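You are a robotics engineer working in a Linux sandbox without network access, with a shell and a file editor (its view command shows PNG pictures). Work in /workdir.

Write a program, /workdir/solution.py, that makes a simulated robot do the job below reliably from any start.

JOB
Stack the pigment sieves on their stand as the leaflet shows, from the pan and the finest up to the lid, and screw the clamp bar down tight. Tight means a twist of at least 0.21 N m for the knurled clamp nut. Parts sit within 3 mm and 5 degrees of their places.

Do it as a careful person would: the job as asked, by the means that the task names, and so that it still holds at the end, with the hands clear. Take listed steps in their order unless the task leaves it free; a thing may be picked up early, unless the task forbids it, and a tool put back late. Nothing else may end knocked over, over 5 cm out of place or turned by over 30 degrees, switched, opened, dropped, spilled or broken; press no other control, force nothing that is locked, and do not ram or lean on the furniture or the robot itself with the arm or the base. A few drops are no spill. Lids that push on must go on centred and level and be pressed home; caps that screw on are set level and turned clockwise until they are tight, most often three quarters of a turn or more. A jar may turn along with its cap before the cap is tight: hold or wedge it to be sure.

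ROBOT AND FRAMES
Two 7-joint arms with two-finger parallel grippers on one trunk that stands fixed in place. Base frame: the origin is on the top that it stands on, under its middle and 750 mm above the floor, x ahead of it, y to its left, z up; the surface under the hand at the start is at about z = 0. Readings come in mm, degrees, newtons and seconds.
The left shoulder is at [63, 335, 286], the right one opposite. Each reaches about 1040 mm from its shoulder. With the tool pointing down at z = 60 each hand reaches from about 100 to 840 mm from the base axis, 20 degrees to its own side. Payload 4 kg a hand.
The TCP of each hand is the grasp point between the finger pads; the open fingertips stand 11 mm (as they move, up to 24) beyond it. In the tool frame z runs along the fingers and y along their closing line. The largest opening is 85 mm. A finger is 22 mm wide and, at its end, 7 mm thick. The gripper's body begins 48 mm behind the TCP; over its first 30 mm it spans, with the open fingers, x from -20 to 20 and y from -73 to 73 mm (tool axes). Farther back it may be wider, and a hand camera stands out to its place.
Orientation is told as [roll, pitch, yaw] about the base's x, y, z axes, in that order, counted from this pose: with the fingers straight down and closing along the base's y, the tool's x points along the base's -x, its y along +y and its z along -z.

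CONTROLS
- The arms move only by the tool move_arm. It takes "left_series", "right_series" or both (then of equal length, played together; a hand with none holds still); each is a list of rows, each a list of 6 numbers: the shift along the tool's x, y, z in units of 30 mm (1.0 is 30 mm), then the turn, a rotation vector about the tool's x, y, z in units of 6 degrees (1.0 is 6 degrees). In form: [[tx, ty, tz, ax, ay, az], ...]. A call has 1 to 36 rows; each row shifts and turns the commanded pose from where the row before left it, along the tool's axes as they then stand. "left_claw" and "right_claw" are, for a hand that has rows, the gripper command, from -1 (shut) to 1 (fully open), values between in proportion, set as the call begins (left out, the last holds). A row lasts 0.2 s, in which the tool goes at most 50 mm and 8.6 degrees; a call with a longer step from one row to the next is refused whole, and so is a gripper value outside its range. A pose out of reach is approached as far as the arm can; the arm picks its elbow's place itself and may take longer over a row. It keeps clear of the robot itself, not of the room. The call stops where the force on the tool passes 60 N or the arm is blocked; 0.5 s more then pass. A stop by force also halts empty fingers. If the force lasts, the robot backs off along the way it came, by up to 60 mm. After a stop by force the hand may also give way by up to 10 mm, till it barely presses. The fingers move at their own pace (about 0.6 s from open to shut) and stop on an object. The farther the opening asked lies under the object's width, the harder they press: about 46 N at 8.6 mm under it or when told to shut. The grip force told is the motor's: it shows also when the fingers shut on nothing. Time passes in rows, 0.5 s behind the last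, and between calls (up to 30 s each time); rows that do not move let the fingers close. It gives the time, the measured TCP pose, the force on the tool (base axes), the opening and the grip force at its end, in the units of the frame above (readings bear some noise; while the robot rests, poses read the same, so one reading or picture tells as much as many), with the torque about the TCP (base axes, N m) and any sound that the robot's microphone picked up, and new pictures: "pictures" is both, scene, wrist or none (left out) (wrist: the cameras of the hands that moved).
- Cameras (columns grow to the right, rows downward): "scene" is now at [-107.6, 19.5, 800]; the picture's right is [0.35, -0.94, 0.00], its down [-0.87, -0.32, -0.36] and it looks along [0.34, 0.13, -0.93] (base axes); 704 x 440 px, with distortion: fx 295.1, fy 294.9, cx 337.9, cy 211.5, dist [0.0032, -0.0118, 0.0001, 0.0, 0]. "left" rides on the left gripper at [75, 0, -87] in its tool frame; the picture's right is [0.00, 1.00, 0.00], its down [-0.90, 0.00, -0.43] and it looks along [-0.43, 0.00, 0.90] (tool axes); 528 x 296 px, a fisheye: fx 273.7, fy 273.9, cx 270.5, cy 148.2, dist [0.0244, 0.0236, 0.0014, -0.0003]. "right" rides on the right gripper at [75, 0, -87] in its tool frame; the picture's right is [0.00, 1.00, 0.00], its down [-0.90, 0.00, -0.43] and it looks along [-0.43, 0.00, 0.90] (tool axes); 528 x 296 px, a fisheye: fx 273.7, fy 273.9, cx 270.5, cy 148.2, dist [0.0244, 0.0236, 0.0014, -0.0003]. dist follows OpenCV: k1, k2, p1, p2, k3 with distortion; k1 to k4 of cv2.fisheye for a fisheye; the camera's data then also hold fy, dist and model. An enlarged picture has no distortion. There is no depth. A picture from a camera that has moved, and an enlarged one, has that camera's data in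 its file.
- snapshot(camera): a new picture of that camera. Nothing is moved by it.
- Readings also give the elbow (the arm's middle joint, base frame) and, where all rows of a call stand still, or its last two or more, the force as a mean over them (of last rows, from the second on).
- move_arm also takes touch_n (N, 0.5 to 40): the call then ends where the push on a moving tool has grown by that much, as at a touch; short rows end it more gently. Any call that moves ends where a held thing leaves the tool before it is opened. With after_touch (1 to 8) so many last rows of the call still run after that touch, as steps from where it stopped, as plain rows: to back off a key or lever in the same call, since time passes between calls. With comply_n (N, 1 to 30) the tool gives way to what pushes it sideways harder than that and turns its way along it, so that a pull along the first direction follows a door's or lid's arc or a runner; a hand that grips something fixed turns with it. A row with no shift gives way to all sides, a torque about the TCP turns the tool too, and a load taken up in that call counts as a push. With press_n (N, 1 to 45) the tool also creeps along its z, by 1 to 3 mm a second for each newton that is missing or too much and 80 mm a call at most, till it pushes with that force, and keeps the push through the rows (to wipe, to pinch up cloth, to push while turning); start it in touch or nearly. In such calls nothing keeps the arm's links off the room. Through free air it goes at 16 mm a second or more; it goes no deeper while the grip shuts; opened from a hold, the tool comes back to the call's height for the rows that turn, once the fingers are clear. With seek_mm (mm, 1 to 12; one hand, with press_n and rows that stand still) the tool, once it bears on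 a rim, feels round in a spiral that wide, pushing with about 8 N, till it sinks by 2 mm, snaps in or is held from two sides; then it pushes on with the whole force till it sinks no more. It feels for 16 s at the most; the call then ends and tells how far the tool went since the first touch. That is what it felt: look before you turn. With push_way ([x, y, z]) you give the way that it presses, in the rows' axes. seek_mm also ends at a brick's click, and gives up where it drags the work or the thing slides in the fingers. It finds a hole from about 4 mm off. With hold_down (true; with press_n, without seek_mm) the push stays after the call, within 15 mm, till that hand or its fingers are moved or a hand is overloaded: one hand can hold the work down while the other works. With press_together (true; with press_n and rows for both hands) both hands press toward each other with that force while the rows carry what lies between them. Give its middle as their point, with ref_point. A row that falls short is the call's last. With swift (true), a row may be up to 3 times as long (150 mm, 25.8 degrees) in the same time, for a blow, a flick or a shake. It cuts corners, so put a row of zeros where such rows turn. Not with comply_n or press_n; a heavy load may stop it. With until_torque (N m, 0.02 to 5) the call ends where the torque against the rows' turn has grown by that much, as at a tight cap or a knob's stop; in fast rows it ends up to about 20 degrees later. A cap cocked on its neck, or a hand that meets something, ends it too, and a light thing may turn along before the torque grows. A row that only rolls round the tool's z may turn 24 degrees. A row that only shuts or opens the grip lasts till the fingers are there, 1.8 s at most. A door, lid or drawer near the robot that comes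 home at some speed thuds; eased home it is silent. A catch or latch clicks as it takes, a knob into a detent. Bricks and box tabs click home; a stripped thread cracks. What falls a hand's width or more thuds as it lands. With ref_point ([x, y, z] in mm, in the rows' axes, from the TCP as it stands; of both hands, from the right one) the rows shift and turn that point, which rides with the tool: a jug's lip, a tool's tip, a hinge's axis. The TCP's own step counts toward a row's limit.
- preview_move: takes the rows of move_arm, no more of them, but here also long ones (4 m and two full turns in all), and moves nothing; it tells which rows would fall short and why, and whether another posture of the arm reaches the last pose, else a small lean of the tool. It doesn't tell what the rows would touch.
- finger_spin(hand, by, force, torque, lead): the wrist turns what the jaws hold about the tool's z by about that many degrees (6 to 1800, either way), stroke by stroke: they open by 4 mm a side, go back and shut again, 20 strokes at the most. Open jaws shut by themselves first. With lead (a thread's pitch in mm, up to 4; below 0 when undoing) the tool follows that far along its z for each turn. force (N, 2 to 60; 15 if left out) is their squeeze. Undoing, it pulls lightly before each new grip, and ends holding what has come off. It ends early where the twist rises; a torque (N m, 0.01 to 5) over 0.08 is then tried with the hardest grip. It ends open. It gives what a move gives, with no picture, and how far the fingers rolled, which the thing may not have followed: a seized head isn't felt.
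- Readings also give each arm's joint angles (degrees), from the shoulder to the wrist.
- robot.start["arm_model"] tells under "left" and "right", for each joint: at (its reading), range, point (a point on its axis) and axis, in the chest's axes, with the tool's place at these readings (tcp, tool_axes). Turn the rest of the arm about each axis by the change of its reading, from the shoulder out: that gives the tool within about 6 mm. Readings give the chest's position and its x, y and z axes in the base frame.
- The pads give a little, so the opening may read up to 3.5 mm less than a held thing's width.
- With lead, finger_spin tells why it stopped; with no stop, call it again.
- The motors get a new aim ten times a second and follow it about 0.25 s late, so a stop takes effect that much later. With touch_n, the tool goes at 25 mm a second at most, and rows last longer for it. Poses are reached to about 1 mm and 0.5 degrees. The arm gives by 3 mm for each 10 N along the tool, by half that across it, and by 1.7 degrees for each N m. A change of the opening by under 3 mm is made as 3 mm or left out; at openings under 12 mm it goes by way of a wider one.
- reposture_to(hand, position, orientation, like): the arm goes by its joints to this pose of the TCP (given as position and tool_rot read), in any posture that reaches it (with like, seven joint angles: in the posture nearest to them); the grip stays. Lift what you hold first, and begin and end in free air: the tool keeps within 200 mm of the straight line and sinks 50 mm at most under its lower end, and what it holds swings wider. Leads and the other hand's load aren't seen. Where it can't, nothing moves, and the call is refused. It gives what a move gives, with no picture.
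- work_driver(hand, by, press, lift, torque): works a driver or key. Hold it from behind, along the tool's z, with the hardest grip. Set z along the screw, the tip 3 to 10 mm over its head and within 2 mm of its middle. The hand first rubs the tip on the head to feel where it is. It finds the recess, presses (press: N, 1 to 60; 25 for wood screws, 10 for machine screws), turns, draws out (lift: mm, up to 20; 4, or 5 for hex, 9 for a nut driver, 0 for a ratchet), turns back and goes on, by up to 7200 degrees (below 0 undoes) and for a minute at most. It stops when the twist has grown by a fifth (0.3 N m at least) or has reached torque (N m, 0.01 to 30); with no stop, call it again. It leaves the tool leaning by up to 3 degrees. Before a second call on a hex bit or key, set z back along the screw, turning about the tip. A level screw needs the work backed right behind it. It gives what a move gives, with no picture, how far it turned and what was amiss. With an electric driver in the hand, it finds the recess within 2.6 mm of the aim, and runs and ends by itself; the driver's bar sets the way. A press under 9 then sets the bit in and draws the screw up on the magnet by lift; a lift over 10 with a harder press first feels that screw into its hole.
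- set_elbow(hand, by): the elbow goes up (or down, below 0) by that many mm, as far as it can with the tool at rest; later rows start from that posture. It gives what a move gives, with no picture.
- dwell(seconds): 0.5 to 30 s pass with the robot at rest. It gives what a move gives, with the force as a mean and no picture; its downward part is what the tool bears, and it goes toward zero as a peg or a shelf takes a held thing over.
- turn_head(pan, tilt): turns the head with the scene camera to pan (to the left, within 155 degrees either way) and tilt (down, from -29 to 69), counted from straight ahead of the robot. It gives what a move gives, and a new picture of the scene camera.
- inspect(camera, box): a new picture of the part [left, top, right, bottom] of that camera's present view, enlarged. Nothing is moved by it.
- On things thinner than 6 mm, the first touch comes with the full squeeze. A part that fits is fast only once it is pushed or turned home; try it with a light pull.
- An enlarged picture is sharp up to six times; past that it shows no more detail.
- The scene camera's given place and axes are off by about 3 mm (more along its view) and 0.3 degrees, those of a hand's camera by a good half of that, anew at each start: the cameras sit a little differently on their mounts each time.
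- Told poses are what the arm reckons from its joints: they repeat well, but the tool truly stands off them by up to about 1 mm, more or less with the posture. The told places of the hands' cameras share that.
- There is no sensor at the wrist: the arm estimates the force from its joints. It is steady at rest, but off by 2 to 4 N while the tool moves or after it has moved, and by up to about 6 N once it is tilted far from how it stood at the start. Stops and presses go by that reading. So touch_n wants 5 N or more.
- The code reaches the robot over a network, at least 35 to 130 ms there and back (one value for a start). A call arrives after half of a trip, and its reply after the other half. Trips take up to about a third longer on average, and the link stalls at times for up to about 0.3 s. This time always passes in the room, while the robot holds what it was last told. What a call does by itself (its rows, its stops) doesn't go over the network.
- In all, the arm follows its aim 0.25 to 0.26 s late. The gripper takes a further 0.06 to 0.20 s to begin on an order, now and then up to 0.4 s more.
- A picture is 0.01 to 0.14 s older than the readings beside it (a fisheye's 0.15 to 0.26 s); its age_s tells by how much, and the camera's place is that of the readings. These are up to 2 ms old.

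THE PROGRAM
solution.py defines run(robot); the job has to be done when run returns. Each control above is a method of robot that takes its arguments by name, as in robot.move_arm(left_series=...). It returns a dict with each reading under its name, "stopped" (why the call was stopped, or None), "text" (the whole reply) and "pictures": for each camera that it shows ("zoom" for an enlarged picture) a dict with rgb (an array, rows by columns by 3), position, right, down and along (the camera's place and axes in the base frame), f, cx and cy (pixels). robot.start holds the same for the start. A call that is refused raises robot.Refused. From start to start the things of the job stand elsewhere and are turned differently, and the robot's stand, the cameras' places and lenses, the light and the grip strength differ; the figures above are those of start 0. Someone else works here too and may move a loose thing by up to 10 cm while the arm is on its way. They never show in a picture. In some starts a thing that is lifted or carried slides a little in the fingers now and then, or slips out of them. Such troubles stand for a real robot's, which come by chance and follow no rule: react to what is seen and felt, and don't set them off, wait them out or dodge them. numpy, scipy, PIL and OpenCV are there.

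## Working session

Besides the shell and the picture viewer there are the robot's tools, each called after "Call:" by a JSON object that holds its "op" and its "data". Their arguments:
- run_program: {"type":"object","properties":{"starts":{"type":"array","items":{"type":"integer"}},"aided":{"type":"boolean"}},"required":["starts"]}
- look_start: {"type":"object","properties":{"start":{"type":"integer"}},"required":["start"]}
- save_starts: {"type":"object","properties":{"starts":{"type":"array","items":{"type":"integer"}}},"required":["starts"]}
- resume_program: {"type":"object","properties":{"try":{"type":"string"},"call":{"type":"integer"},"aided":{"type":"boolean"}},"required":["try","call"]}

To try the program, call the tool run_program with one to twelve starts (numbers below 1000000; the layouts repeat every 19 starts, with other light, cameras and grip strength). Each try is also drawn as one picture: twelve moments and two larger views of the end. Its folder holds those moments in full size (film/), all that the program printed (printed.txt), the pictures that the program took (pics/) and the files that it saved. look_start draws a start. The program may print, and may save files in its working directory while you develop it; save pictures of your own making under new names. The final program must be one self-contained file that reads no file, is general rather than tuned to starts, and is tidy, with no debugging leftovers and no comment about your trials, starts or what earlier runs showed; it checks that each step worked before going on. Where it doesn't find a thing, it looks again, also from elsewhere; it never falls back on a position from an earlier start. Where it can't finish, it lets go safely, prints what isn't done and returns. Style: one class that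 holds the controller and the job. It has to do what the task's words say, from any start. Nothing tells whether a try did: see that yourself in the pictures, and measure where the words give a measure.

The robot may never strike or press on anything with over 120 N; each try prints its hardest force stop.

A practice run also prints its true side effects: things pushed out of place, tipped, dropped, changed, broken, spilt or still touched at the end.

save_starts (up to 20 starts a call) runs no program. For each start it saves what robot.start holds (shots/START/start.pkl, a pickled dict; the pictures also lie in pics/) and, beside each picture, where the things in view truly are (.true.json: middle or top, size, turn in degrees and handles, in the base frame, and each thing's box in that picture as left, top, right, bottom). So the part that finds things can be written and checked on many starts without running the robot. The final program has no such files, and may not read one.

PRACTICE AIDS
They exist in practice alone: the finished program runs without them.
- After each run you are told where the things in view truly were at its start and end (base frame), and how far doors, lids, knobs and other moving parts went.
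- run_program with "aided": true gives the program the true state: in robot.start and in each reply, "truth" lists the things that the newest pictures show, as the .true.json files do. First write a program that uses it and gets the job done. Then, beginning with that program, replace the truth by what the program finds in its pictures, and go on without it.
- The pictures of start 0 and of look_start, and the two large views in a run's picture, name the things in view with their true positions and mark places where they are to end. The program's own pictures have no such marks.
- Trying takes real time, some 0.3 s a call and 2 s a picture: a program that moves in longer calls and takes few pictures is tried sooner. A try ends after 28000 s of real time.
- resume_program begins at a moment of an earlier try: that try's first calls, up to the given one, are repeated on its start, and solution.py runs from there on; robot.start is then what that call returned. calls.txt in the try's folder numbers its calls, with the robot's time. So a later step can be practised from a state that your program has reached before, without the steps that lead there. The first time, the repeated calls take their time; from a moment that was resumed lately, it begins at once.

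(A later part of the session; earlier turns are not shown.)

Call:
{"op": "run_program", "data": {"starts": [40,43,47,48,49,51,52,53,54,55,56]}}

```text
start 40: the program crashed; ended at 344 s after 220 calls; force stops 0; side effects: none; picture: runs/018_start40/film.png
truly, at the start (base frame, mm): steel pan middle [387.0, 191.0, 27.0], turned 138.0 degrees; blue test sieve middle [599.0, -251.0, 25.0], turned 1.0 degrees; green test sieve middle [413.0, 343.0, 25.0], turned 39.0 degrees; yellow test sieve middle [397.0, 74.0, 25.0], turned -55.0 degrees; orange test sieve middle [663.0, -91.0, 22.0], turned 91.0 degrees; red test sieve middle [594.0, -180.0, 25.0], turned -82.0 degrees; sieve lid middle [509.0, -367.0, 20.0], turned -169.0 degrees; clamp bar middle [602.0, 1.0, 17.0], turned -89.0 degrees; knurled clamp nut middle [494.0, 353.0, 18.0], turned -162.0 degrees; knurled clamp nut middle [596.0, 274.0, 18.0], turned -126.0 degrees; sieve stand middle [520.0, 0.0, 110.0], turned 90.0 degrees; pigment sieves work board middle [505.0, 0.0, 5.0], turned 90.0 degrees; pigment sieves leaflet middle [198.0, -54.0, 133.0], turned 88.0 degrees
truly, at the end (base frame, mm): steel pan middle [520.0, 0.0, 41.0], turned 131.0 degrees; blue test sieve middle [520.0, 0.0, 65.0], turned -11.0 degrees; green test sieve middle [521.0, 0.0, 86.0], turned -1.0 degrees; yellow test sieve middle [521.0, 0.0, 108.0], turned -57.0 degrees; orange test sieve middle [434.0, -190.0, 25.0], turned -7.0 degrees; red test sieve middle [593.0, -180.0, 25.0], turned -82.0 degrees; sieve lid middle [509.0, -367.0, 20.0], turned -169.0 degrees; clamp bar middle [602.0, 1.0, 17.0], turned -89.0 degrees; knurled clamp nut middle [494.0, 353.0, 18.0], turned -162.0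 degrees; knurled clamp nut middle [596.0, 274.0, 18.0], turned -126.0 degrees; sieve stand middle [520.0, 0.0, 110.0], turned 90.0 degrees; pigment sieves work board middle [505.0, 0.0, 5.0], turned 90.0 degrees; pigment sieves leaflet middle [198.0, -54.0, 133.0], turned 88.0 degrees; wet room sliding door middle [290.0, 823.0, 311.0], slid to 1060.0 (shut 0.0, open 1060.0)
truly, parts that move: wet room sliding door slides from 0 (shut) to 1060 (open) mm: 1060 at the start, 1060 to 1060 on the way, 1060 at the end
Traceback (most recent call last):
  File "/workdir/dev/trace.py", line 90, in run
    try: go(j) if go else j.run()
                          ~~~~~^^
  File "solution.py", line 1257, in run
    stage()
    ~~~~~^^
  File "solution.py", line 1239, in work
    self.step(part)
    ~~~~~~~~~^^^^^^
  File "/workdir/dev/trace.py", line 35, in step2
    return step(self,part)
  File "solution.py", line 1227, in step
    self.pick(part)
    ~~~~~~~~~^^^^^^
  File "/workdir/dev/trace.py", line 22, in g
    try: r=f(self,*a,**k)
           ~^^^^^^^^^^^^^
  File "solution.py", line 1003, in pick
    if not self.sight(part, 22):
           ~~~~~~~~~~^^^^^^^^^^
  File "solution.py", line 946, in sight
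    poses += resting_poses(part.shape, (*part.pose[:2, 3], lowest), part.may_be_toppled)
             ~~~~~~~~~~~~~^^^^^^^^^^^^^^^^^^^^^^^^^^^^^^^^^^^^^^^^^^^^^^^^^^^^^^^^^^^^^^
  File "solution.py", line 554, in resting_poses
    turns = leanings(12, 24, *[40, 65, 90, 140, 160, 180] * toppled)
                              ~~~~~~~~~~~~~~~~~~~~~~~~~~~~^~~~~~~~~
TypeError: can't multiply sequence by non-int of type 'numpy.bool'

start 43: the program crashed; ended at 286 s after 193 calls; force stops 0; side effects: none; picture: runs/018_start43/film.png
truly, at the start (base frame, mm): steel pan middle [398.0, 186.0, 27.0], turned -37.0 degrees; blue test sieve middle [560.0, -296.0, 25.0], turned 85.0 degrees; green test sieve middle [430.0, 369.0, 22.0], turned 97.0 degrees; yellow test sieve middle [492.0, -197.0, 25.0], turned -36.0 degrees; orange test sieve middle [598.0, 142.0, 25.0], turned -34.0 degrees; red test sieve middle [663.0, -144.0, 22.0], turned -14.0 degrees; sieve lid middle [376.0, -303.0, 22.0], turned 36.0 degrees; clamp bar middle [645.0, -9.0, 17.0], turned 96.0 degrees; knurled clamp nut middle [644.0, 240.0, 18.0], turned 54.0 degrees; knurled clamp nut middle [575.0, 368.0, 12.0], turned 103.0 degrees; sieve stand middle [520.0, 0.0, 110.0], turned 90.0 degrees; pigment sieves work board middle [505.0, 0.0, 5.0], turned 90.0 degrees; pigment sieves leaflet middle [222.0, 8.0, 133.0], turned 85.0 degrees
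truly, at the end (base frame, mm): steel pan middle [520.0, 0.0, 41.0], turned -38.0 degrees; blue test sieve middle [520.0, 0.0, 65.0], turned 124.0 degrees; green test sieve middle [520.0, 0.0, 86.0], turned -35.0 degrees; yellow test sieve middle [519.0, 0.0, 108.0], turned -14.0 degrees; orange test sieve middle [520.0, 0.0, 130.0], turned -48.0 degrees; red test sieve middle [604.0, -180.0, 25.0], turned 7.0 degrees; sieve lid middle [376.0, -303.0, 22.0], turned 36.0 degrees; clamp bar middle [645.0, -9.0, 17.0], turned 96.0 degrees; knurled clamp nut middle [644.0, 240.0, 18.0], turned 54.0 degrees; knurled clamp nut middle [575.0, 368.0, 12.0], turned 103.0 degrees; sieve stand middle [520.0, 0.0, 110.0], turned 90.0 degrees; pigment sieves work board middle [505.0, 0.0, 5.0], turned 90.0 degrees; wet room sliding door middle [290.0, 823.0, 311.0], slid to 1060.0 (shut 0.0, open 1060.0); pigment sieves leaflet middle [222.0, 8.0, 133.0], turned 85.0 degrees
truly, parts that move: wet room sliding door slides from 0 (shut) to 1060 (open) mm: 1060 at the start, 1060 to 1060 on the way, 1060 at the end
Traceback (most recent call last):
  File "/workdir/dev/trace.py", line 90, in run
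    try: go(j) if go else j.run()
                          ~~~~~^^
  File "solution.py", line 1257, in run
    stage()
    ~~~~~^^
  File "solution.py", line 1239, in work
    self.step(part)
    ~~~~~~~~~^^^^^^
  File "/workdir/dev/trace.py", line 35, in step2
    return step(self,part)
  File "solution.py", line 1227, in step
    self.pick(part)
    ~~~~~~~~~^^^^^^
  File "/workdir/dev/trace.py", line 22, in g
    try: r=f(self,*a,**k)
           ~^^^^^^^^^^^^^
  File "solution.py", line 1003, in pick
    if not self.sight(part, 22):
           ~~~~~~~~~~^^^^^^^^^^
  File "solution.py", line 946, in sight
    poses += resting_poses(part.shape, (*part.pose[:2, 3], lowest), part.may_be_toppled)
             ~~~~~~~~~~~~~^^^^^^^^^^^^^^^^^^^^^^^^^^^^^^^^^^^^^^^^^^^^^^^^^^^^^^^^^^^^^^
  File "solution.py", line 554, in resting_poses
    turns = leanings(12, 24, *[40, 65, 90, 140, 160, 180] * toppled)
                              ~~~~~~~~~~~~~~~~~~~~~~~~~~~~^~~~~~~~~
TypeError: can't multiply sequence by non-int of type 'numpy.bool'

start 47: the program crashed; ended at 156 s after 100 calls; force stops 0; side effects: none; picture: runs/018_start47/film.png
truly, at the start (base frame, mm): steel pan middle [398.0, 106.0, 27.0], turned 6.0 degrees; blue test sieve middle [610.0, -305.0, 25.0], turned -103.0 degrees; green test sieve middle [666.0, 304.0, 21.0], turned 147.0 degrees; yellow test sieve middle [444.0, -129.0, 25.0], turned 11.0 degrees; orange test sieve middle [663.0, 97.0, 22.0], turned 152.0 degrees; red test sieve middle [519.0, -295.0, 25.0], turned -111.0 degrees; sieve lid middle [618.0, -202.0, 22.0], turned -121.0 degrees; clamp bar middle [648.0, -41.0, 17.0], turned 116.0 degrees; knurled clamp nut middle [630.0, 178.0, 18.0], turned -106.0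 degrees; knurled clamp nut middle [340.0, 271.0, 14.0], turned -85.0 degrees; sieve stand middle [520.0, 0.0, 110.0], turned 90.0 degrees; pigment sieves work board middle [505.0, 0.0, 5.0], turned 90.0 degrees; pigment sieves leaflet middle [195.0, 40.0, 133.0], turned 90.0 degrees
truly, at the end (base frame, mm): steel pan middle [520.0, 0.0, 41.0], turned -17.0 degrees; blue test sieve middle [521.0, 0.0, 65.0], turned -81.0 degrees; green test sieve middle [606.0, 297.0, 25.0], turned 147.0 degrees; yellow test sieve middle [444.0, -129.0, 25.0], turned 11.0 degrees; orange test sieve middle [663.0, 97.0, 22.0], turned 152.0 degrees; red test sieve middle [519.0, -295.0, 25.0], turned -111.0 degrees; sieve lid middle [618.0, -202.0, 22.0], turned -121.0 degrees; clamp bar middle [648.0, -41.0, 17.0], turned 116.0 degrees; knurled clamp nut middle [630.0, 178.0, 18.0], turned -106.0 degrees; knurled clamp nut middle [340.0, 271.0, 14.0], turned -85.0 degrees; sieve stand middle [520.0, 0.0, 110.0], turned 90.0 degrees; pigment sieves work board middle [505.0, 0.0, 5.0], turned 90.0 degrees
truly, parts that move: wet room sliding door slides from 0 (shut) to 1060 (open) mm: 1060 at the start, 1060 to 1060 on the way, 1060 at the end
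Traceback (most recent call last):
  File "/workdir/dev/trace.py", line 90, in run
    try: go(j) if go else j.run()
                          ~~~~~^^
  File "solution.py", line 1257, in run
    stage()
    ~~~~~^^
  File "solution.py", line 1239, in work
    self.step(part)
    ~~~~~~~~~^^^^^^
  File "/workdir/dev/trace.py", line 35, in step2
    return step(self,part)
  File "solution.py", line 1227, in step
    self.pick(part)
    ~~~~~~~~~^^^^^^
  File "/workdir/dev/trace.py", line 22, in g
    try: r=f(self,*a,**k)
           ~^^^^^^^^^^^^^
  File "solution.py", line 1003, in pick
    if not self.sight(part, 22):
           ~~~~~~~~~~^^^^^^^^^^
  File "solution.py", line 946, in sight
    poses += resting_poses(part.shape, (*part.pose[:2, 3], lowest), part.may_be_toppled)
             ~~~~~~~~~~~~~^^^^^^^^^^^^^^^^^^^^^^^^^^^^^^^^^^^^^^^^^^^^^^^^^^^^^^^^^^^^^^
  File "solution.py", line 554, in resting_poses
    turns = leanings(12, 24, *[40, 65, 90, 140, 160, 180] * toppled)
                              ~~~~~~~~~~~~~~~~~~~~~~~~~~~~^~~~~~~~~
TypeError: can't multiply sequence by non-int of type 'numpy.bool'

start 48: the program crashed; ended at 161 s after 100 calls; force stops 0; side effects: none; picture: runs/018_start48/film.png
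truly, at the start (base frame, mm): steel pan middle [400.0, -105.0, 27.0], turned 104.0 degrees; blue test sieve middle [601.0, -416.0, 25.0], turned -141.0 degrees; green test sieve middle [667.0, 222.0, 21.0], turned -55.0 degrees; yellow test sieve middle [450.0, -239.0, 25.0], turned 146.0 degrees; orange test sieve middle [615.0, 108.0, 25.0], turned -36.0 degrees; red test sieve middle [598.0, -270.0, 25.0], turned -67.0 degrees; sieve lid middle [461.0, -470.0, 19.0], turned 163.0 degrees; clamp bar middle [663.0, -52.0, 15.0], turned -70.0 degrees; knurled clamp nut middle [553.0, 272.0, 9.0], turned -70.0 degrees; knurled clamp nut middle [409.0, 146.0, 18.0], turned 126.0 degrees; sieve stand middle [520.0, -100.0, 110.0], turned 90.0 degrees; pigment sieves work board middle [505.0, -100.0, 5.0], turned 90.0 degrees; pigment sieves leaflet middle [219.0, -27.0, 133.0], turned 92.0 degrees
truly, at the end (base frame, mm): steel pan middle [520.0, -100.0, 41.0], turned 98.0 degrees; blue test sieve middle [521.0, -100.0, 65.0], turned -114.0 degrees; green test sieve middle [526.0, 164.0, 25.0], turned -74.0 degrees; yellow test sieve middle [450.0, -239.0, 25.0], turned 146.0 degrees; orange test sieve middle [615.0, 108.0, 25.0], turned -36.0 degrees; red test sieve middle [598.0, -270.0, 25.0], turned -67.0 degrees; sieve lid middle [461.0, -470.0, 19.0], turned 163.0 degrees; clamp bar middle [663.0, -52.0, 15.0], turned -70.0 degrees; knurled clamp nut middle [553.0, 272.0, 9.0], turned -70.0 degrees; knurled clamp nut middle [409.0, 146.0, 18.0], turned 126.0 degrees; sieve stand middle [520.0, -100.0, 110.0], turned 90.0 degrees; pigment sieves work board middle [505.0, -100.0, 5.0], turned 90.0 degrees; pigment sieves leaflet middle [219.0, -27.0,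 133.0], turned 92.0 degrees
truly, parts that move: wet room sliding door slides from 0 (shut) to 1060 (open) mm: 1060 at the start, 1060 to 1060 on the way, 1060 at the end
Traceback (most recent call last):
  File "/workdir/dev/trace.py", line 90, in run
    try: go(j) if go else j.run()
                          ~~~~~^^
  File "solution.py", line 1257, in run
    stage()
    ~~~~~^^
  File "solution.py", line 1239, in work
    self.step(part)
    ~~~~~~~~~^^^^^^
  File "/workdir/dev/trace.py", line 35, in step2
    return step(self,part)
  File "solution.py", line 1227, in step
    self.pick(part)
    ~~~~~~~~~^^^^^^
  File "/workdir/dev/trace.py", line 22, in g
    try: r=f(self,*a,**k)
           ~^^^^^^^^^^^^^
  File "solution.py", line 1003, in pick
    if not self.sight(part, 22):
           ~~~~~~~~~~^^^^^^^^^^
  File "solution.py", line 946, in sight
    poses += resting_poses(part.shape, (*part.pose[:2, 3], lowest), part.may_be_toppled)
             ~~~~~~~~~~~~~^^^^^^^^^^^^^^^^^^^^^^^^^^^^^^^^^^^^^^^^^^^^^^^^^^^^^^^^^^^^^^
  File "solution.py", line 554, in resting_poses
    turns = leanings(12, 24, *[40, 65, 90, 140, 160, 180] * toppled)
                              ~~~~~~~~~~~~~~~~~~~~~~~~~~~~^~~~~~~~~
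TypeError: can't multiply sequence by non-int of type 'numpy.bool'

start 49: the program crashed; ended at 165 s after 99 calls; force stops 0; side effects: none; picture: runs/018_start49/film.png
truly, at the start (base frame, mm): steel pan middle [415.0, 82.0, 27.0], turned -103.0 degrees; blue test sieve middle [615.0, -249.0, 25.0], turned -123.0 degrees; green test sieve middle [671.0, 188.0, 20.0], turned 169.0 degrees; yellow test sieve middle [403.0, -53.0, 25.0], turned -138.0 degrees; orange test sieve middle [392.0, 340.0, 25.0], turned 57.0 degrees; red test sieve middle [384.0, -171.0, 25.0], turned 78.0 degrees; sieve lid middle [445.0, -265.0, 20.0], turned 22.0 degrees; clamp bar middle [656.0, -46.0, 16.0], turned 47.0 degrees; knurled clamp nut middle [505.0, 337.0, 18.0], turned 72.0 degrees; knurled clamp nut middle [550.0, 434.0, 18.0], turned 105.0 degrees; pigment sieves leaflet middle [212.0, 21.0, 133.0], turned 96.0 degrees; sieve stand middle [520.0, 100.0, 110.0], turned 90.0 degrees; pigment sieves work board middle [505.0, 100.0, 5.0], turned 90.0 degrees
truly, at the end (base frame, mm): steel pan middle [520.0, 100.0, 41.0], turned -120.0 degrees; blue test sieve middle [520.0, 101.0, 65.0], turned -100.0 degrees; green test sieve middle [602.0, 278.0, 25.0], turned 169.0 degrees; yellow test sieve middle [403.0, -53.0, 25.0], turned -138.0 degrees; orange test sieve middle [392.0, 340.0, 25.0], turned 57.0 degrees; red test sieve middle [384.0, -171.0, 25.0], turned 78.0 degrees; sieve lid middle [445.0, -265.0, 20.0], turned 22.0 degrees; clamp bar middle [656.0, -46.0, 16.0], turned 47.0 degrees; knurled clamp nut middle [505.0, 337.0, 18.0], turned 72.0 degrees; knurled clamp nut middle [550.0, 434.0, 18.0], turned 105.0 degrees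; sieve stand middle [520.0, 100.0, 110.0], turned 90.0 degrees; pigment sieves work board middle [505.0, 100.0, 5.0], turned 90.0 degrees; folded blue t-shirt middle [327.0, -649.0, 31.0], turned 91.0 degrees; folded blue t-shirt middle [330.0, -653.0, 10.0], turned 89.0 degrees
Traceback (most recent call last):
  File "/workdir/dev/trace.py", line 90, in run
    try: go(j) if go else j.run()
                          ~~~~~^^
  File "solution.py", line 1257, in run
    stage()
    ~~~~~^^
  File "solution.py", line 1239, in work
    self.step(part)
    ~~~~~~~~~^^^^^^
  File "/workdir/dev/trace.py", line 35, in step2
    return step(self,part)
  File "solution.py", line 1227, in step
    self.pick(part)
    ~~~~~~~~~^^^^^^
  File "/workdir/dev/trace.py", line 22, in g
    try: r=f(self,*a,**k)
           ~^^^^^^^^^^^^^
  File "solution.py", line 1003, in pick
    if not self.sight(part, 22):
           ~~~~~~~~~~^^^^^^^^^^
  File "solution.py", line 946, in sight
    poses += resting_poses(part.shape, (*part.pose[:2, 3], lowest), part.may_be_toppled)
             ~~~~~~~~~~~~~^^^^^^^^^^^^^^^^^^^^^^^^^^^^^^^^^^^^^^^^^^^^^^^^^^^^^^^^^^^^^^
  File "solution.py", line 554, in resting_poses
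    turns = leanings(12, 24, *[40, 65, 90, 140, 160, 180] * toppled)
                              ~~~~~~~~~~~~~~~~~~~~~~~~~~~~^~~~~~~~~
TypeError: can't multiply sequence by non-int of type 'numpy.bool'

start 51: the program crashed; ended at 303 s after 333 calls; force stops 0; side effects: none; picture: runs/018_start51/film.png
truly, at the start (base frame, mm): steel pan middle [414.0, -86.0, 27.0], turned 7.0 degrees; blue test sieve middle [224.0, 437.0, 25.0], turned -151.0 degrees; green test sieve middle [180.0, -237.0, 25.0], turned 105.0 degrees; yellow test sieve middle [323.0, 242.0, 25.0], turned 115.0 degrees; orange test sieve middle [214.0, -146.0, 25.0], turned 134.0 degrees; red test sieve middle [358.0, 452.0, 25.0], turned 150.0 degrees; sieve lid middle [196.0, 242.0, 22.0], turned 42.0 degrees; clamp bar middle [139.0, 106.0, 15.0], turned 124.0 degrees; knurled clamp nut middle [312.0, -225.0, 18.0], turned -113.0 degrees; knurled clamp nut middle [263.0, -39.0, 18.0], turned 2.0 degrees; sieve stand middle [280.0, 100.0, 110.0], turned -90.0 degrees; pigment sieves leaflet middle [578.0, 149.0, 133.0], turned -89.0 degrees; pigment sieves work board middle [295.0, 100.0, 5.0], turned -90.0 degrees; wet room sliding door middle [509.0, -723.0, 311.0], slid to 1060.0 (shut 0.0, open 1060.0)
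truly, at the end (base frame, mm): steel pan middle [280.0, 100.0, 41.0], turned -14.0 degrees; blue test sieve middle [394.0, 320.0, 25.0], turned 177.0 degrees; green test sieve middle [180.0, -237.0, 25.0], turned 105.0 degrees; yellow test sieve middle [323.0, 242.0, 25.0], turned 115.0 degrees; orange test sieve middle [214.0, -146.0, 25.0], turned 134.0 degrees; red test sieve middle [358.0, 452.0, 25.0], turned 150.0 degrees; sieve lid middle [196.0, 242.0, 22.0], turned 42.0 degrees; clamp bar middle [139.0, 106.0, 15.0], turned 124.0 degrees; knurled clamp nut middle [312.0, -225.0, 18.0], turned -113.0 degrees; knurled clamp nut middle [263.0, -39.0, 18.0], turned 2.0 degrees; pigment sieves leaflet middle [578.0, 149.0, 133.0], turned -89.0 degrees; sieve stand middle [280.0, 100.0, 110.0], turned -90.0 degrees; pigment sieves work board middle [295.0, 100.0, 5.0], turned -90.0 degrees
truly, parts that move: wet room sliding door slides from 0 (shut) to 1060 (open) mm: 1060 at the start, 1060 to 1060 on the way, 1060 at the end
Traceback (most recent call last):
  File "/workdir/dev/trace.py", line 90, in run
    try: go(j) if go else j.run()
                          ~~~~~^^
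  File "solution.py", line 1257, in run
    stage()
    ~~~~~^^
  File "solution.py", line 1239, in work
    self.step(part)
    ~~~~~~~~~^^^^^^
  File "/workdir/dev/trace.py", line 35, in step2
    return step(self,part)
  File "solution.py", line 1227, in step
    self.pick(part)
    ~~~~~~~~~^^^^^^
  File "/workdir/dev/trace.py", line 22, in g
    try: r=f(self,*a,**k)
           ~^^^^^^^^^^^^^
  File "solution.py", line 1003, in pick
    if not self.sight(part, 22):
           ~~~~~~~~~~^^^^^^^^^^
  File "solution.py", line 946, in sight
    poses += resting_poses(part.shape, (*part.pose[:2, 3], lowest), part.may_be_toppled)
             ~~~~~~~~~~~~~^^^^^^^^^^^^^^^^^^^^^^^^^^^^^^^^^^^^^^^^^^^^^^^^^^^^^^^^^^^^^^
  File "solution.py", line 554, in resting_poses
    turns = leanings(12, 24, *[40, 65, 90, 140, 160, 180] * toppled)
                              ~~~~~~~~~~~~~~~~~~~~~~~~~~~~^~~~~~~~~
TypeError: can't multiply sequence by non-int of type 'numpy.bool'

start 52: the program crashed; ended at 137 s after 81 calls; force stops 0; side effects: none; picture: runs/018_start52/film.png
truly, at the start (base frame, mm): steel pan middle [458.0, -91.0, 27.0], turned 82.0 degrees; blue test sieve middle [175.0, 350.0, 20.0], turned -156.0 degrees; green test sieve middle [183.0, -82.0, 21.0], turned -70.0 degrees; yellow test sieve middle [467.0, 172.0, 25.0], turned 160.0 degrees; orange test sieve middle [440.0, -284.0, 25.0], turned 162.0 degrees; red test sieve middle [425.0, 328.0, 25.0], turned -42.0 degrees; sieve lid middle [186.0, 190.0, 19.0], turned -16.0 degrees; clamp bar middle [184.0, 90.0, 15.0], turned 174.0 degrees; knurled clamp nut middle [261.0, -284.0, 18.0], turned 179.0 degrees; knurled clamp nut middle [514.0, -229.0, 7.0], turned -26.0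 degrees; pigment sieves leaflet middle [644.0, 124.0, 133.0], turned -94.0 degrees; sieve stand middle [330.0, 50.0, 110.0], turned -90.0 degrees; pigment sieves work board middle [345.0, 50.0, 5.0], turned -90.0 degrees
truly, at the end (base frame, mm): steel pan middle [330.0, 50.0, 41.0], turned 53.0 degrees; blue test sieve middle [365.0, 233.0, 25.0], turned -136.0 degrees; green test sieve middle [183.0, -82.0, 21.0], turned -70.0 degrees; yellow test sieve middle [467.0, 172.0, 25.0], turned 160.0 degrees; orange test sieve middle [440.0, -284.0, 25.0], turned 162.0 degrees; red test sieve middle [425.0, 328.0, 25.0], turned -42.0 degrees; sieve lid middle [186.0, 190.0, 19.0], turned -16.0 degrees; clamp bar middle [184.0, 90.0, 15.0], turned 174.0 degrees; knurled clamp nut middle [261.0, -284.0, 18.0], turned 179.0 degrees; knurled clamp nut middle [514.0, -229.0, 7.0], turned -26.0 degrees; sieve stand middle [330.0, 50.0, 110.0], turned -90.0 degrees; pigment sieves work board middle [345.0, 50.0, 5.0], turned -90.0 degrees; pigment sieves leaflet middle [644.0, 124.0, 133.0], turned -94.0 degrees; wet room sliding door middle [560.0, -773.0, 311.0], slid to 1060.0 (shut 0.0, open 1060.0)
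truly, parts that move: wet room sliding door slides from 0 (shut) to 1060 (open) mm: 1060 at the start, 1060 to 1060 on the way, 1060 at the end
Traceback (most recent call last):
  File "/workdir/dev/trace.py", line 90, in run
    try: go(j) if go else j.run()
                          ~~~~~^^
  File "solution.py", line 1257, in run
    stage()
    ~~~~~^^
  File "solution.py", line 1239, in work
    self.step(part)
    ~~~~~~~~~^^^^^^
  File "/workdir/dev/trace.py", line 35, in step2
    return step(self,part)
  File "solution.py", line 1227, in step
    self.pick(part)
    ~~~~~~~~~^^^^^^
  File "/workdir/dev/trace.py", line 22, in g
    try: r=f(self,*a,**k)
           ~^^^^^^^^^^^^^
  File "solution.py", line 1003, in pick
    if not self.sight(part, 22):
           ~~~~~~~~~~^^^^^^^^^^
  File "solution.py", line 946, in sight
    poses += resting_poses(part.shape, (*part.pose[:2, 3], lowest), part.may_be_toppled)
             ~~~~~~~~~~~~~^^^^^^^^^^^^^^^^^^^^^^^^^^^^^^^^^^^^^^^^^^^^^^^^^^^^^^^^^^^^^^
  File "solution.py", line 554, in resting_poses
    turns = leanings(12, 24, *[40, 65, 90, 140, 160, 180] * toppled)
                              ~~~~~~~~~~~~~~~~~~~~~~~~~~~~^~~~~~~~~
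TypeError: can't multiply sequence by non-int of type 'numpy.bool'

start 53: the program ran to its end; ended at 406 s after 285 calls; force stops 0; side effects: none; picture: runs/018_start53/film.png
truly, at the start (base frame, mm): steel pan middle [516.0, 141.0, 27.0], turned 176.0 degrees; blue test sieve middle [688.0, -279.0, 14.0], turned -22.0 degrees; green test sieve middle [628.0, 203.0, 25.0], turned 107.0 degrees; yellow test sieve middle [421.0, -27.0, 25.0], turned -12.0 degrees; orange test sieve middle [513.0, 290.0, 25.0], turned 113.0 degrees; red test sieve middle [440.0, -420.0, 22.0], turned 167.0 degrees; sieve lid middle [537.0, -247.0, 22.0], turned -87.0 degrees; clamp bar middle [651.0, -32.0, 17.0], turned 126.0 degrees; knurled clamp nut middle [369.0, 221.0, 18.0], turned 74.0 degrees; knurled clamp nut middle [397.0, 293.0, 18.0], turned 27.0 degrees; pigment sieves leaflet middle [208.0, 10.0, 133.0], turned 96.0 degrees; sieve stand middle [520.0, -50.0, 110.0], turned 90.0 degrees; pigment sieves work board middle [505.0, -50.0, 5.0], turned 90.0 degrees; wet room sliding door middle [290.0, 773.0, 311.0], slid to 1060.0 (shut 0.0, open 1060.0)
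truly, at the end (base frame, mm): steel pan middle [520.0, -50.0, 41.0], turned 168.0 degrees; blue test sieve middle [521.0, -50.0, 65.0], turned 15.0 degrees; green test sieve middle [520.0, -50.0, 86.0], turned 81.0 degrees; yellow test sieve middle [520.0, -50.0, 108.0], turned -18.0 degrees; orange test sieve middle [520.0, -49.0, 130.0], turned 102.0 degrees; red test sieve middle [520.0, -49.0, 152.0], turned -68.0 degrees; sieve lid middle [519.0, -49.0, 171.0], turned -78.0 degrees; clamp bar middle [519.0, -49.0, 190.0], turned -90.0 degrees; knurled clamp nut middle [520.0, 10.0, 210.0], turned 87.0 degrees; knurled clamp nut middle [520.0, -110.0, 210.0], turned -25.0 degrees; wet room sliding door middle [290.0, 773.0, 311.0], slid to 1060.0 (shut 0.0, open 1060.0)
truly, parts that move: wet room sliding door slides from 0 (shut) to 1060 (open) mm: 1060 at the start, 1060 to 1060 on the way, 1060 at the end
The sieves are stacked and both clamp nuts are tight.

start 54: the program crashed; ended at 207 s after 136 calls; force stops 0; side effects: none; picture: runs/018_start54/film.png
truly, at the start (base frame, mm): steel pan middle [337.0, -193.0, 27.0], turned -85.0 degrees; blue test sieve middle [241.0, 205.0, 25.0], turned 31.0 degrees; green test sieve middle [299.0, -352.0, 25.0], turned 170.0 degrees; yellow test sieve middle [450.0, -133.0, 25.0], turned 146.0 degrees; orange test sieve middle [184.0, -342.0, 21.0], turned -126.0 degrees; red test sieve middle [418.0, 218.0, 25.0], turned 2.0 degrees; sieve lid middle [342.0, 306.0, 22.0], turned 45.0 degrees; clamp bar middle [299.0, 67.0, 17.0], turned 178.0 degrees; knurled clamp nut middle [215.0, -159.0, 18.0], turned -33.0 degrees; knurled clamp nut middle [368.0, -301.0, 18.0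], turned -179.0 degrees; pigment sieves leaflet middle [633.0, -7.0, 133.0], turned -86.0 degrees; sieve stand middle [330.0, -50.0, 110.0], turned -90.0 degrees; pigment sieves work board middle [345.0, -50.0, 5.0], turned -90.0 degrees; wet room sliding door middle [560.0, -873.0, 311.0], slid to 1060.0 (shut 0.0, open 1060.0)
truly, at the end (base frame, mm): steel pan middle [330.0, -50.0, 41.0], turned -91.0 degrees; blue test sieve middle [325.0, 171.0, 25.0], turned 21.0 degrees; green test sieve middle [299.0, -352.0, 25.0], turned 170.0 degrees; yellow test sieve middle [450.0, -133.0, 25.0], turned 146.0 degrees; orange test sieve middle [184.0, -342.0, 21.0], turned -126.0 degrees; red test sieve middle [418.0, 218.0, 25.0], turned 2.0 degrees; sieve lid middle [342.0, 306.0, 22.0], turned 45.0 degrees; clamp bar middle [299.0, 67.0, 17.0], turned 178.0 degrees; knurled clamp nut middle [215.0, -159.0, 18.0], turned -33.0 degrees; knurled clamp nut middle [368.0, -301.0, 18.0], turned -179.0 degrees; sieve stand middle [330.0, -50.0, 110.0], turned -90.0 degrees; pigment sieves work board middle [345.0, -50.0, 5.0], turned -90.0 degrees; pigment sieves leaflet middle [633.0, -7.0, 133.0], turned -86.0 degrees
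truly, parts that move: wet room sliding door slides from 0 (shut) to 1060 (open) mm: 1060 at the start, 1060 to 1060 on the way, 1060 at the end
Traceback (most recent call last):
  File "/workdir/dev/trace.py", line 90, in run
    try: go(j) if go else j.run()
                          ~~~~~^^
  File "solution.py", line 1257, in run
    stage()
    ~~~~~^^
  File "solution.py", line 1239, in work
    self.step(part)
    ~~~~~~~~~^^^^^^
  File "/workdir/dev/trace.py", line 35, in step2
    return step(self,part)
  File "solution.py", line 1227, in step
    self.pick(part)
    ~~~~~~~~~^^^^^^
  File "/workdir/dev/trace.py", line 22, in g
    try: r=f(self,*a,**k)
           ~^^^^^^^^^^^^^
  File "solution.py", line 1003, in pick
    if not self.sight(part, 22):
           ~~~~~~~~~~^^^^^^^^^^
  File "solution.py", line 946, in sight
    poses += resting_poses(part.shape, (*part.pose[:2, 3], lowest), part.may_be_toppled)
             ~~~~~~~~~~~~~^^^^^^^^^^^^^^^^^^^^^^^^^^^^^^^^^^^^^^^^^^^^^^^^^^^^^^^^^^^^^^
  File "solution.py", line 554, in resting_poses
    turns = leanings(12, 24, *[40, 65, 90, 140, 160, 180] * toppled)
                              ~~~~~~~~~~~~~~~~~~~~~~~~~~~~^~~~~~~~~
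TypeError: can't multiply sequence by non-int of type 'numpy.bool'

start 55: the program ran to its end; ended at 514 s after 442 calls; force stops 0; side effects: none; picture: runs/018_start55/film.png
truly, at the start (base frame, mm): steel pan middle [465.0, 110.0, 27.0], turned -107.0 degrees; blue test sieve middle [693.0, -259.0, 14.0], turned 93.0 degrees; green test sieve middle [562.0, 89.0, 25.0], turned -177.0 degrees; yellow test sieve middle [397.0, -236.0, 25.0], turned -9.0 degrees; orange test sieve middle [490.0, 294.0, 25.0], turned 103.0 degrees; red test sieve middle [472.0, -417.0, 23.0], turned -124.0 degrees; sieve lid middle [620.0, -231.0, 22.0], turned 84.0 degrees; clamp bar middle [620.0, -50.0, 17.0], turned 90.0 degrees; knurled clamp nut middle [423.0, 320.0, 10.0], turned -71.0 degrees; knurled clamp nut middle [627.0, 76.0, 18.0], turned 99.0 degrees; pigment sieves leaflet middle [203.0, 11.0, 133.0], turned 95.0 degrees; sieve stand middle [520.0, -50.0, 110.0], turned 90.0 degrees; pigment sieves work board middle [505.0, -50.0, 5.0], turned 90.0 degrees
truly, at the end (base frame, mm): steel pan middle [520.0, -50.0, 41.0], turned -117.0 degrees; blue test sieve middle [520.0, -50.0, 65.0], turned 120.0 degrees; green test sieve middle [520.0, -50.0, 86.0], turned -175.0 degrees; yellow test sieve middle [520.0, -50.0, 108.0], turned 15.0 degrees; orange test sieve middle [520.0, -50.0, 130.0], turned 70.0 degrees; red test sieve middle [520.0, -50.0, 152.0], turned 0.0 degrees; sieve lid middle [521.0, -50.0, 171.0], turned 92.0 degrees; clamp bar middle [620.0, -50.0, 17.0], turned 90.0 degrees; knurled clamp nut middle [423.0, 320.0, 10.0], turned -71.0 degrees; knurled clamp nut middle [627.0, 76.0, 18.0], turned 99.0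 degrees; wet room sliding door middle [290.0, 773.0, 311.0], slid to 1060.0 (shut 0.0, open 1060.0)
truly, parts that move: wet room sliding door slides from 0 (shut) to 1060 (open) mm: 1060 at the start, 1060 to 1060 on the way, 1060 at the end
Stopped: the clamp bar would not go into its place.
Not done: clamp bar, first clamp nut, second clamp nut.

start 56: the program crashed; ended at 281 s after 177 calls; force stops 0; side effects: none; picture: runs/018_start56/film.png
truly, at the start (base frame, mm): steel pan middle [451.0, 29.0, 27.0], turned -80.0 degrees; blue test sieve middle [244.0, 416.0, 23.0], turned 95.0 degrees; green test sieve middle [510.0, -248.0, 20.0], turned 166.0 degrees; yellow test sieve middle [329.0, -101.0, 25.0], turned -131.0 degrees; orange test sieve middle [186.0, -169.0, 22.0], turned -53.0 degrees; red test sieve middle [434.0, 311.0, 25.0], turned 85.0 degrees; sieve lid middle [230.0, 253.0, 22.0], turned 93.0 degrees; clamp bar middle [184.0, 102.0, 15.0], turned -119.0 degrees; knurled clamp nut middle [208.0, -60.0, 18.0], turned -155.0 degrees; knurled clamp nut middle [343.0, -261.0, 18.0], turned -1.0 degrees; sieve stand middle [330.0, 50.0, 110.0], turned -90.0 degrees; pigment sieves leaflet middle [656.0, 89.0, 133.0], turned -99.0 degrees; pigment sieves work board middle [345.0, 50.0, 5.0], turned -90.0 degrees
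truly, at the end (base frame, mm): steel pan middle [330.0, 50.0, 41.0], turned -64.0 degrees; blue test sieve middle [331.0, 50.0, 65.0], turned -41.0 degrees; green test sieve middle [446.0, -247.0, 25.0], turned -172.0 degrees; yellow test sieve middle [329.0, -101.0, 25.0], turned -131.0 degrees; orange test sieve middle [186.0, -169.0, 22.0], turned -53.0 degrees; red test sieve middle [434.0, 311.0, 25.0], turned 85.0 degrees; sieve lid middle [230.0, 253.0, 22.0], turned 93.0 degrees; clamp bar middle [184.0, 102.0, 15.0], turned -119.0 degrees; knurled clamp nut middle [208.0, -60.0, 18.0], turned -155.0 degrees; knurled clamp nut middle [343.0, -261.0, 18.0], turned -1.0 degrees; sieve stand middle [330.0, 50.0, 110.0], turned -90.0 degrees; pigment sieves work board middle [345.0, 50.0, 5.0], turned -90.0 degrees; pigment sieves leaflet middle [656.0, 89.0, 133.0], turned -99.0 degrees
truly, parts that move: wet room sliding door slides from 0 (shut) to 1060 (open) mm: 1060 at the start, 1060 to 1060 on the way, 1060 at the end
Traceback (most recent call last):
  File "/workdir/dev/trace.py", line 90, in run
    try: go(j) if go else j.run()
                          ~~~~~^^
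  File "solution.py", line 1257, in run
    stage()
    ~~~~~^^
  File "solution.py", line 1239, in work
    self.step(part)
    ~~~~~~~~~^^^^^^
  File "/workdir/dev/trace.py", line 35, in step2
    return step(self,part)
  File "solution.py", line 1227, in step
    self.pick(part)
    ~~~~~~~~~^^^^^^
  File "/workdir/dev/trace.py", line 22, in g
    try: r=f(self,*a,**k)
           ~^^^^^^^^^^^^^
  File "solution.py", line 1003, in pick
    if not self.sight(part, 22):
           ~~~~~~~~~~^^^^^^^^^^
  File "solution.py", line 946, in sight
    poses += resting_poses(part.shape, (*part.pose[:2, 3], lowest), part.may_be_toppled)
             ~~~~~~~~~~~~~^^^^^^^^^^^^^^^^^^^^^^^^^^^^^^^^^^^^^^^^^^^^^^^^^^^^^^^^^^^^^^
  File "solution.py", line 554, in resting_poses
    turns = leanings(12, 24, *[40, 65, 90, 140, 160, 180] * toppled)
                              ~~~~~~~~~~~~~~~~~~~~~~~~~~~~^~~~~~~~~
TypeError: can't multiply sequence by non-int of type 'numpy.bool'
```

```bash
cd /workdir && python3 dev/brief.py runs/018* | sed 's/CRASH.*//' | cut -c1-420; sed -n '/> place clamp bar/,$p' runs/018_start55/trace.txt | cut -c1-150 | head -16; echo; sed -n '/> place blue/,$p' runs/018_start51/trace.txt | grep -v preview_move | cut -c1-130 | head -14;  grep preview_move runs/018_start51/trace.txt | sed 's/.*(row [0-9]*: //; s/;.*//' | sort | uniq -c
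```

```text
018_start40 | pan: p p p f-0 p p p p f-1 I f6 | blue: p f-1 I f6 | green: p f-1 I f6 | yellow: p f-1 I f6 | orange: p f0 DOWN STOP(stopped in row 5 (right hand): the held thing left the t) short noway DROP@293.8 HUNT p p p p p f-0 DOWN f4 p 
018_start43 | pan: p f-0 I f6 | blue: p f-0 I STOP(stopped in row 6 (right hand): the held thing left the t) short noway DROP@124.7 HUNT p f0 I f7 | green: p f0 I f6 | yellow: p f0 I f6 | orange: p f-0 I f7 | red: p f-0 DOWN f8 p 
018_start47 | pan: p f-0 I f6 | blue: p f0 I f6 | green: p f-0 DOWN f8 p 
018_start48 | pan: p f-0 I f6 | blue: p f1 I f6 | green: p f-1 DOWN f9 p 
018_start49 | pan: p f-1 I f6 | blue: p f2 I f6 | green: p f0 DOWN f8 p 
018_start51 | pan: p p f-0 p p p f-1 p p p noway noway noway noway noway noway noway noway p noway noway noway noway noway noway noway noway noway noway p noway noway noway noway noway noway noway noway noway p noway noway noway noway noway noway noway noway noway noway p noway noway noway noway noway noway noway noway noway p noway noway noway noway noway noway noway noway noway p noway noway noway noway noway noway
018_start52 | pan: p f-1 I f6 | blue: p p f0 DOWN f5 p 
018_start53 | pan: p f-0 I f6 | blue: p f-0 STOP(stopped in row 4 (right hand): the held thing left the t) short DROP@123.1 HUNT p f-0 I f6 | green: p f1 I f6 | yellow: p f0 I f6 | orange: p f-0 I f7 | red: p f-0 I f6 | lid: p f0 I f6 | bar: p f-1 I f6 | first: p f-0 I f6 | second: p f-0 I f6 || 405.8 real 701 s cpu 56 s | The sieves are stacked and both clamp nuts are tight.
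018_start54 | pan: p p p p p p p p p p f-0 I f6 | blue: p f-0 DOWN f8 p 
018_start55 | pan: p f-1 I f6 | blue: p f-1 I f6 | green: p f-0 I f6 | yellow: p f0 STOP(stopped in row 5 (right hand): the held thing left the t) short DROP@170.8 HUNT p p f1 I f7 | orange: p f0 I f7 | red: p f-0 I f7 | lid: p f-0 I f6 | bar: p p p p p p p p p p p p p p p p p p p p p p p p p p p p p p p p p p p p p p p p p p p p p || 514.2 real 798 s cpu 89 s | Stopped: the clamp bar would not go into its place. Not
018_start56 | pan: p p p p p p noway p p p p p p f-0 I f6 | blue: p f-0 I f6 | green: p f-0 I noway I noway noway noway I noway noway I DOWN f9 p 
 305.2  > place clamp bar
 305.2  > pick clamp bar
 310.3   travel r [ 612.9 -109.1  142.9] lean 2 tw 65 gap 40.4 (0.1s)
 310.3   fit#46 sight 0.95 [620.6 -51.8  13.4] tilt 0.9
 310.3  > pick clamp bar
 314.7   travel r [622.4 -51.7 139.3] lean 1 tw 63 gap 40.4 (0.1s)
 314.7   fit#47 sight 0.86 [620.3 -50.   14.7] tilt 3.0
 314.7  > pick clamp bar
 319.1   travel r [ 615.6 -106.   143.4] lean 3 tw 66 gap 40.4 (0.1s)
 319.1   fit#48 sight 0.95 [620.4 -51.7  12.7] tilt 0.5
 319.1  > pick clamp bar
 323.5   travel r [621.3 -51.7 139.3] lean 0 tw 63 gap 40.4 (0.1s)
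 323.5   fit#49 sight 0.86 [620.6 -50.   15.3] tilt 2.9
 323.5  > pick clamp bar
 327.7   travel r [ 615.3 -106.3  143.7] lean 3 tw 66 gap 40.4 (0.0s)
 327.7   fit#50 sight 0.96 [620.5 -51.6  12.2] tilt 0.4

 275.9  > place blue 45 um sieve
 275.9  > pick blue 45 um sieve
 282.5   travel l [257.3 454.2 143.6] lean 22 tw -3 gap 70.7 (0.2s)
 282.5   fit#25 sight 0.83 [225.  437.5  25. ] tilt 0.5
 284.4   fit#26 sight 0.81 [224.7 437.3  24.8] tilt 0.6
 289.0   feel left [ 0.7  0.2 -0.2] l [226.9 439.   49. ] lean 21 tw 0 gap 70.7 (0.0s)
 292.3    fit#27 check_hold 0.77 [224.3 437.3  84.6] tilt 0.6
 292.3   check_hold held [ 5.5  0.3 24.3] pitch 20.3 meas True (0.2s)
 292.3  > set_down
 294.8   travel l [397.2 319.9 108.1] lean 20 tw 2 gap 54.0 (0.0s)
 294.8    fit#28 check_hold 0.76 [393.9 320.2  83.6] tilt 0.2
 294.8   check_hold held [ 5.2 -0.3 24.2] pitch 20.1 meas True (0.2s)
 298.6    send stopped: stopped in row 8 (left hand): the force on the tool changed by as much as was asked; the commanded pose no
 298.6   feel left [1.7 0.1 7.7] l [397.6 320.5  49.1] lean 20 tw 2 gap 54.0 (0.0s)
      5 joint 1 at its end (1 is at the shoulder)
    176 the arm would meet the robot's body
```

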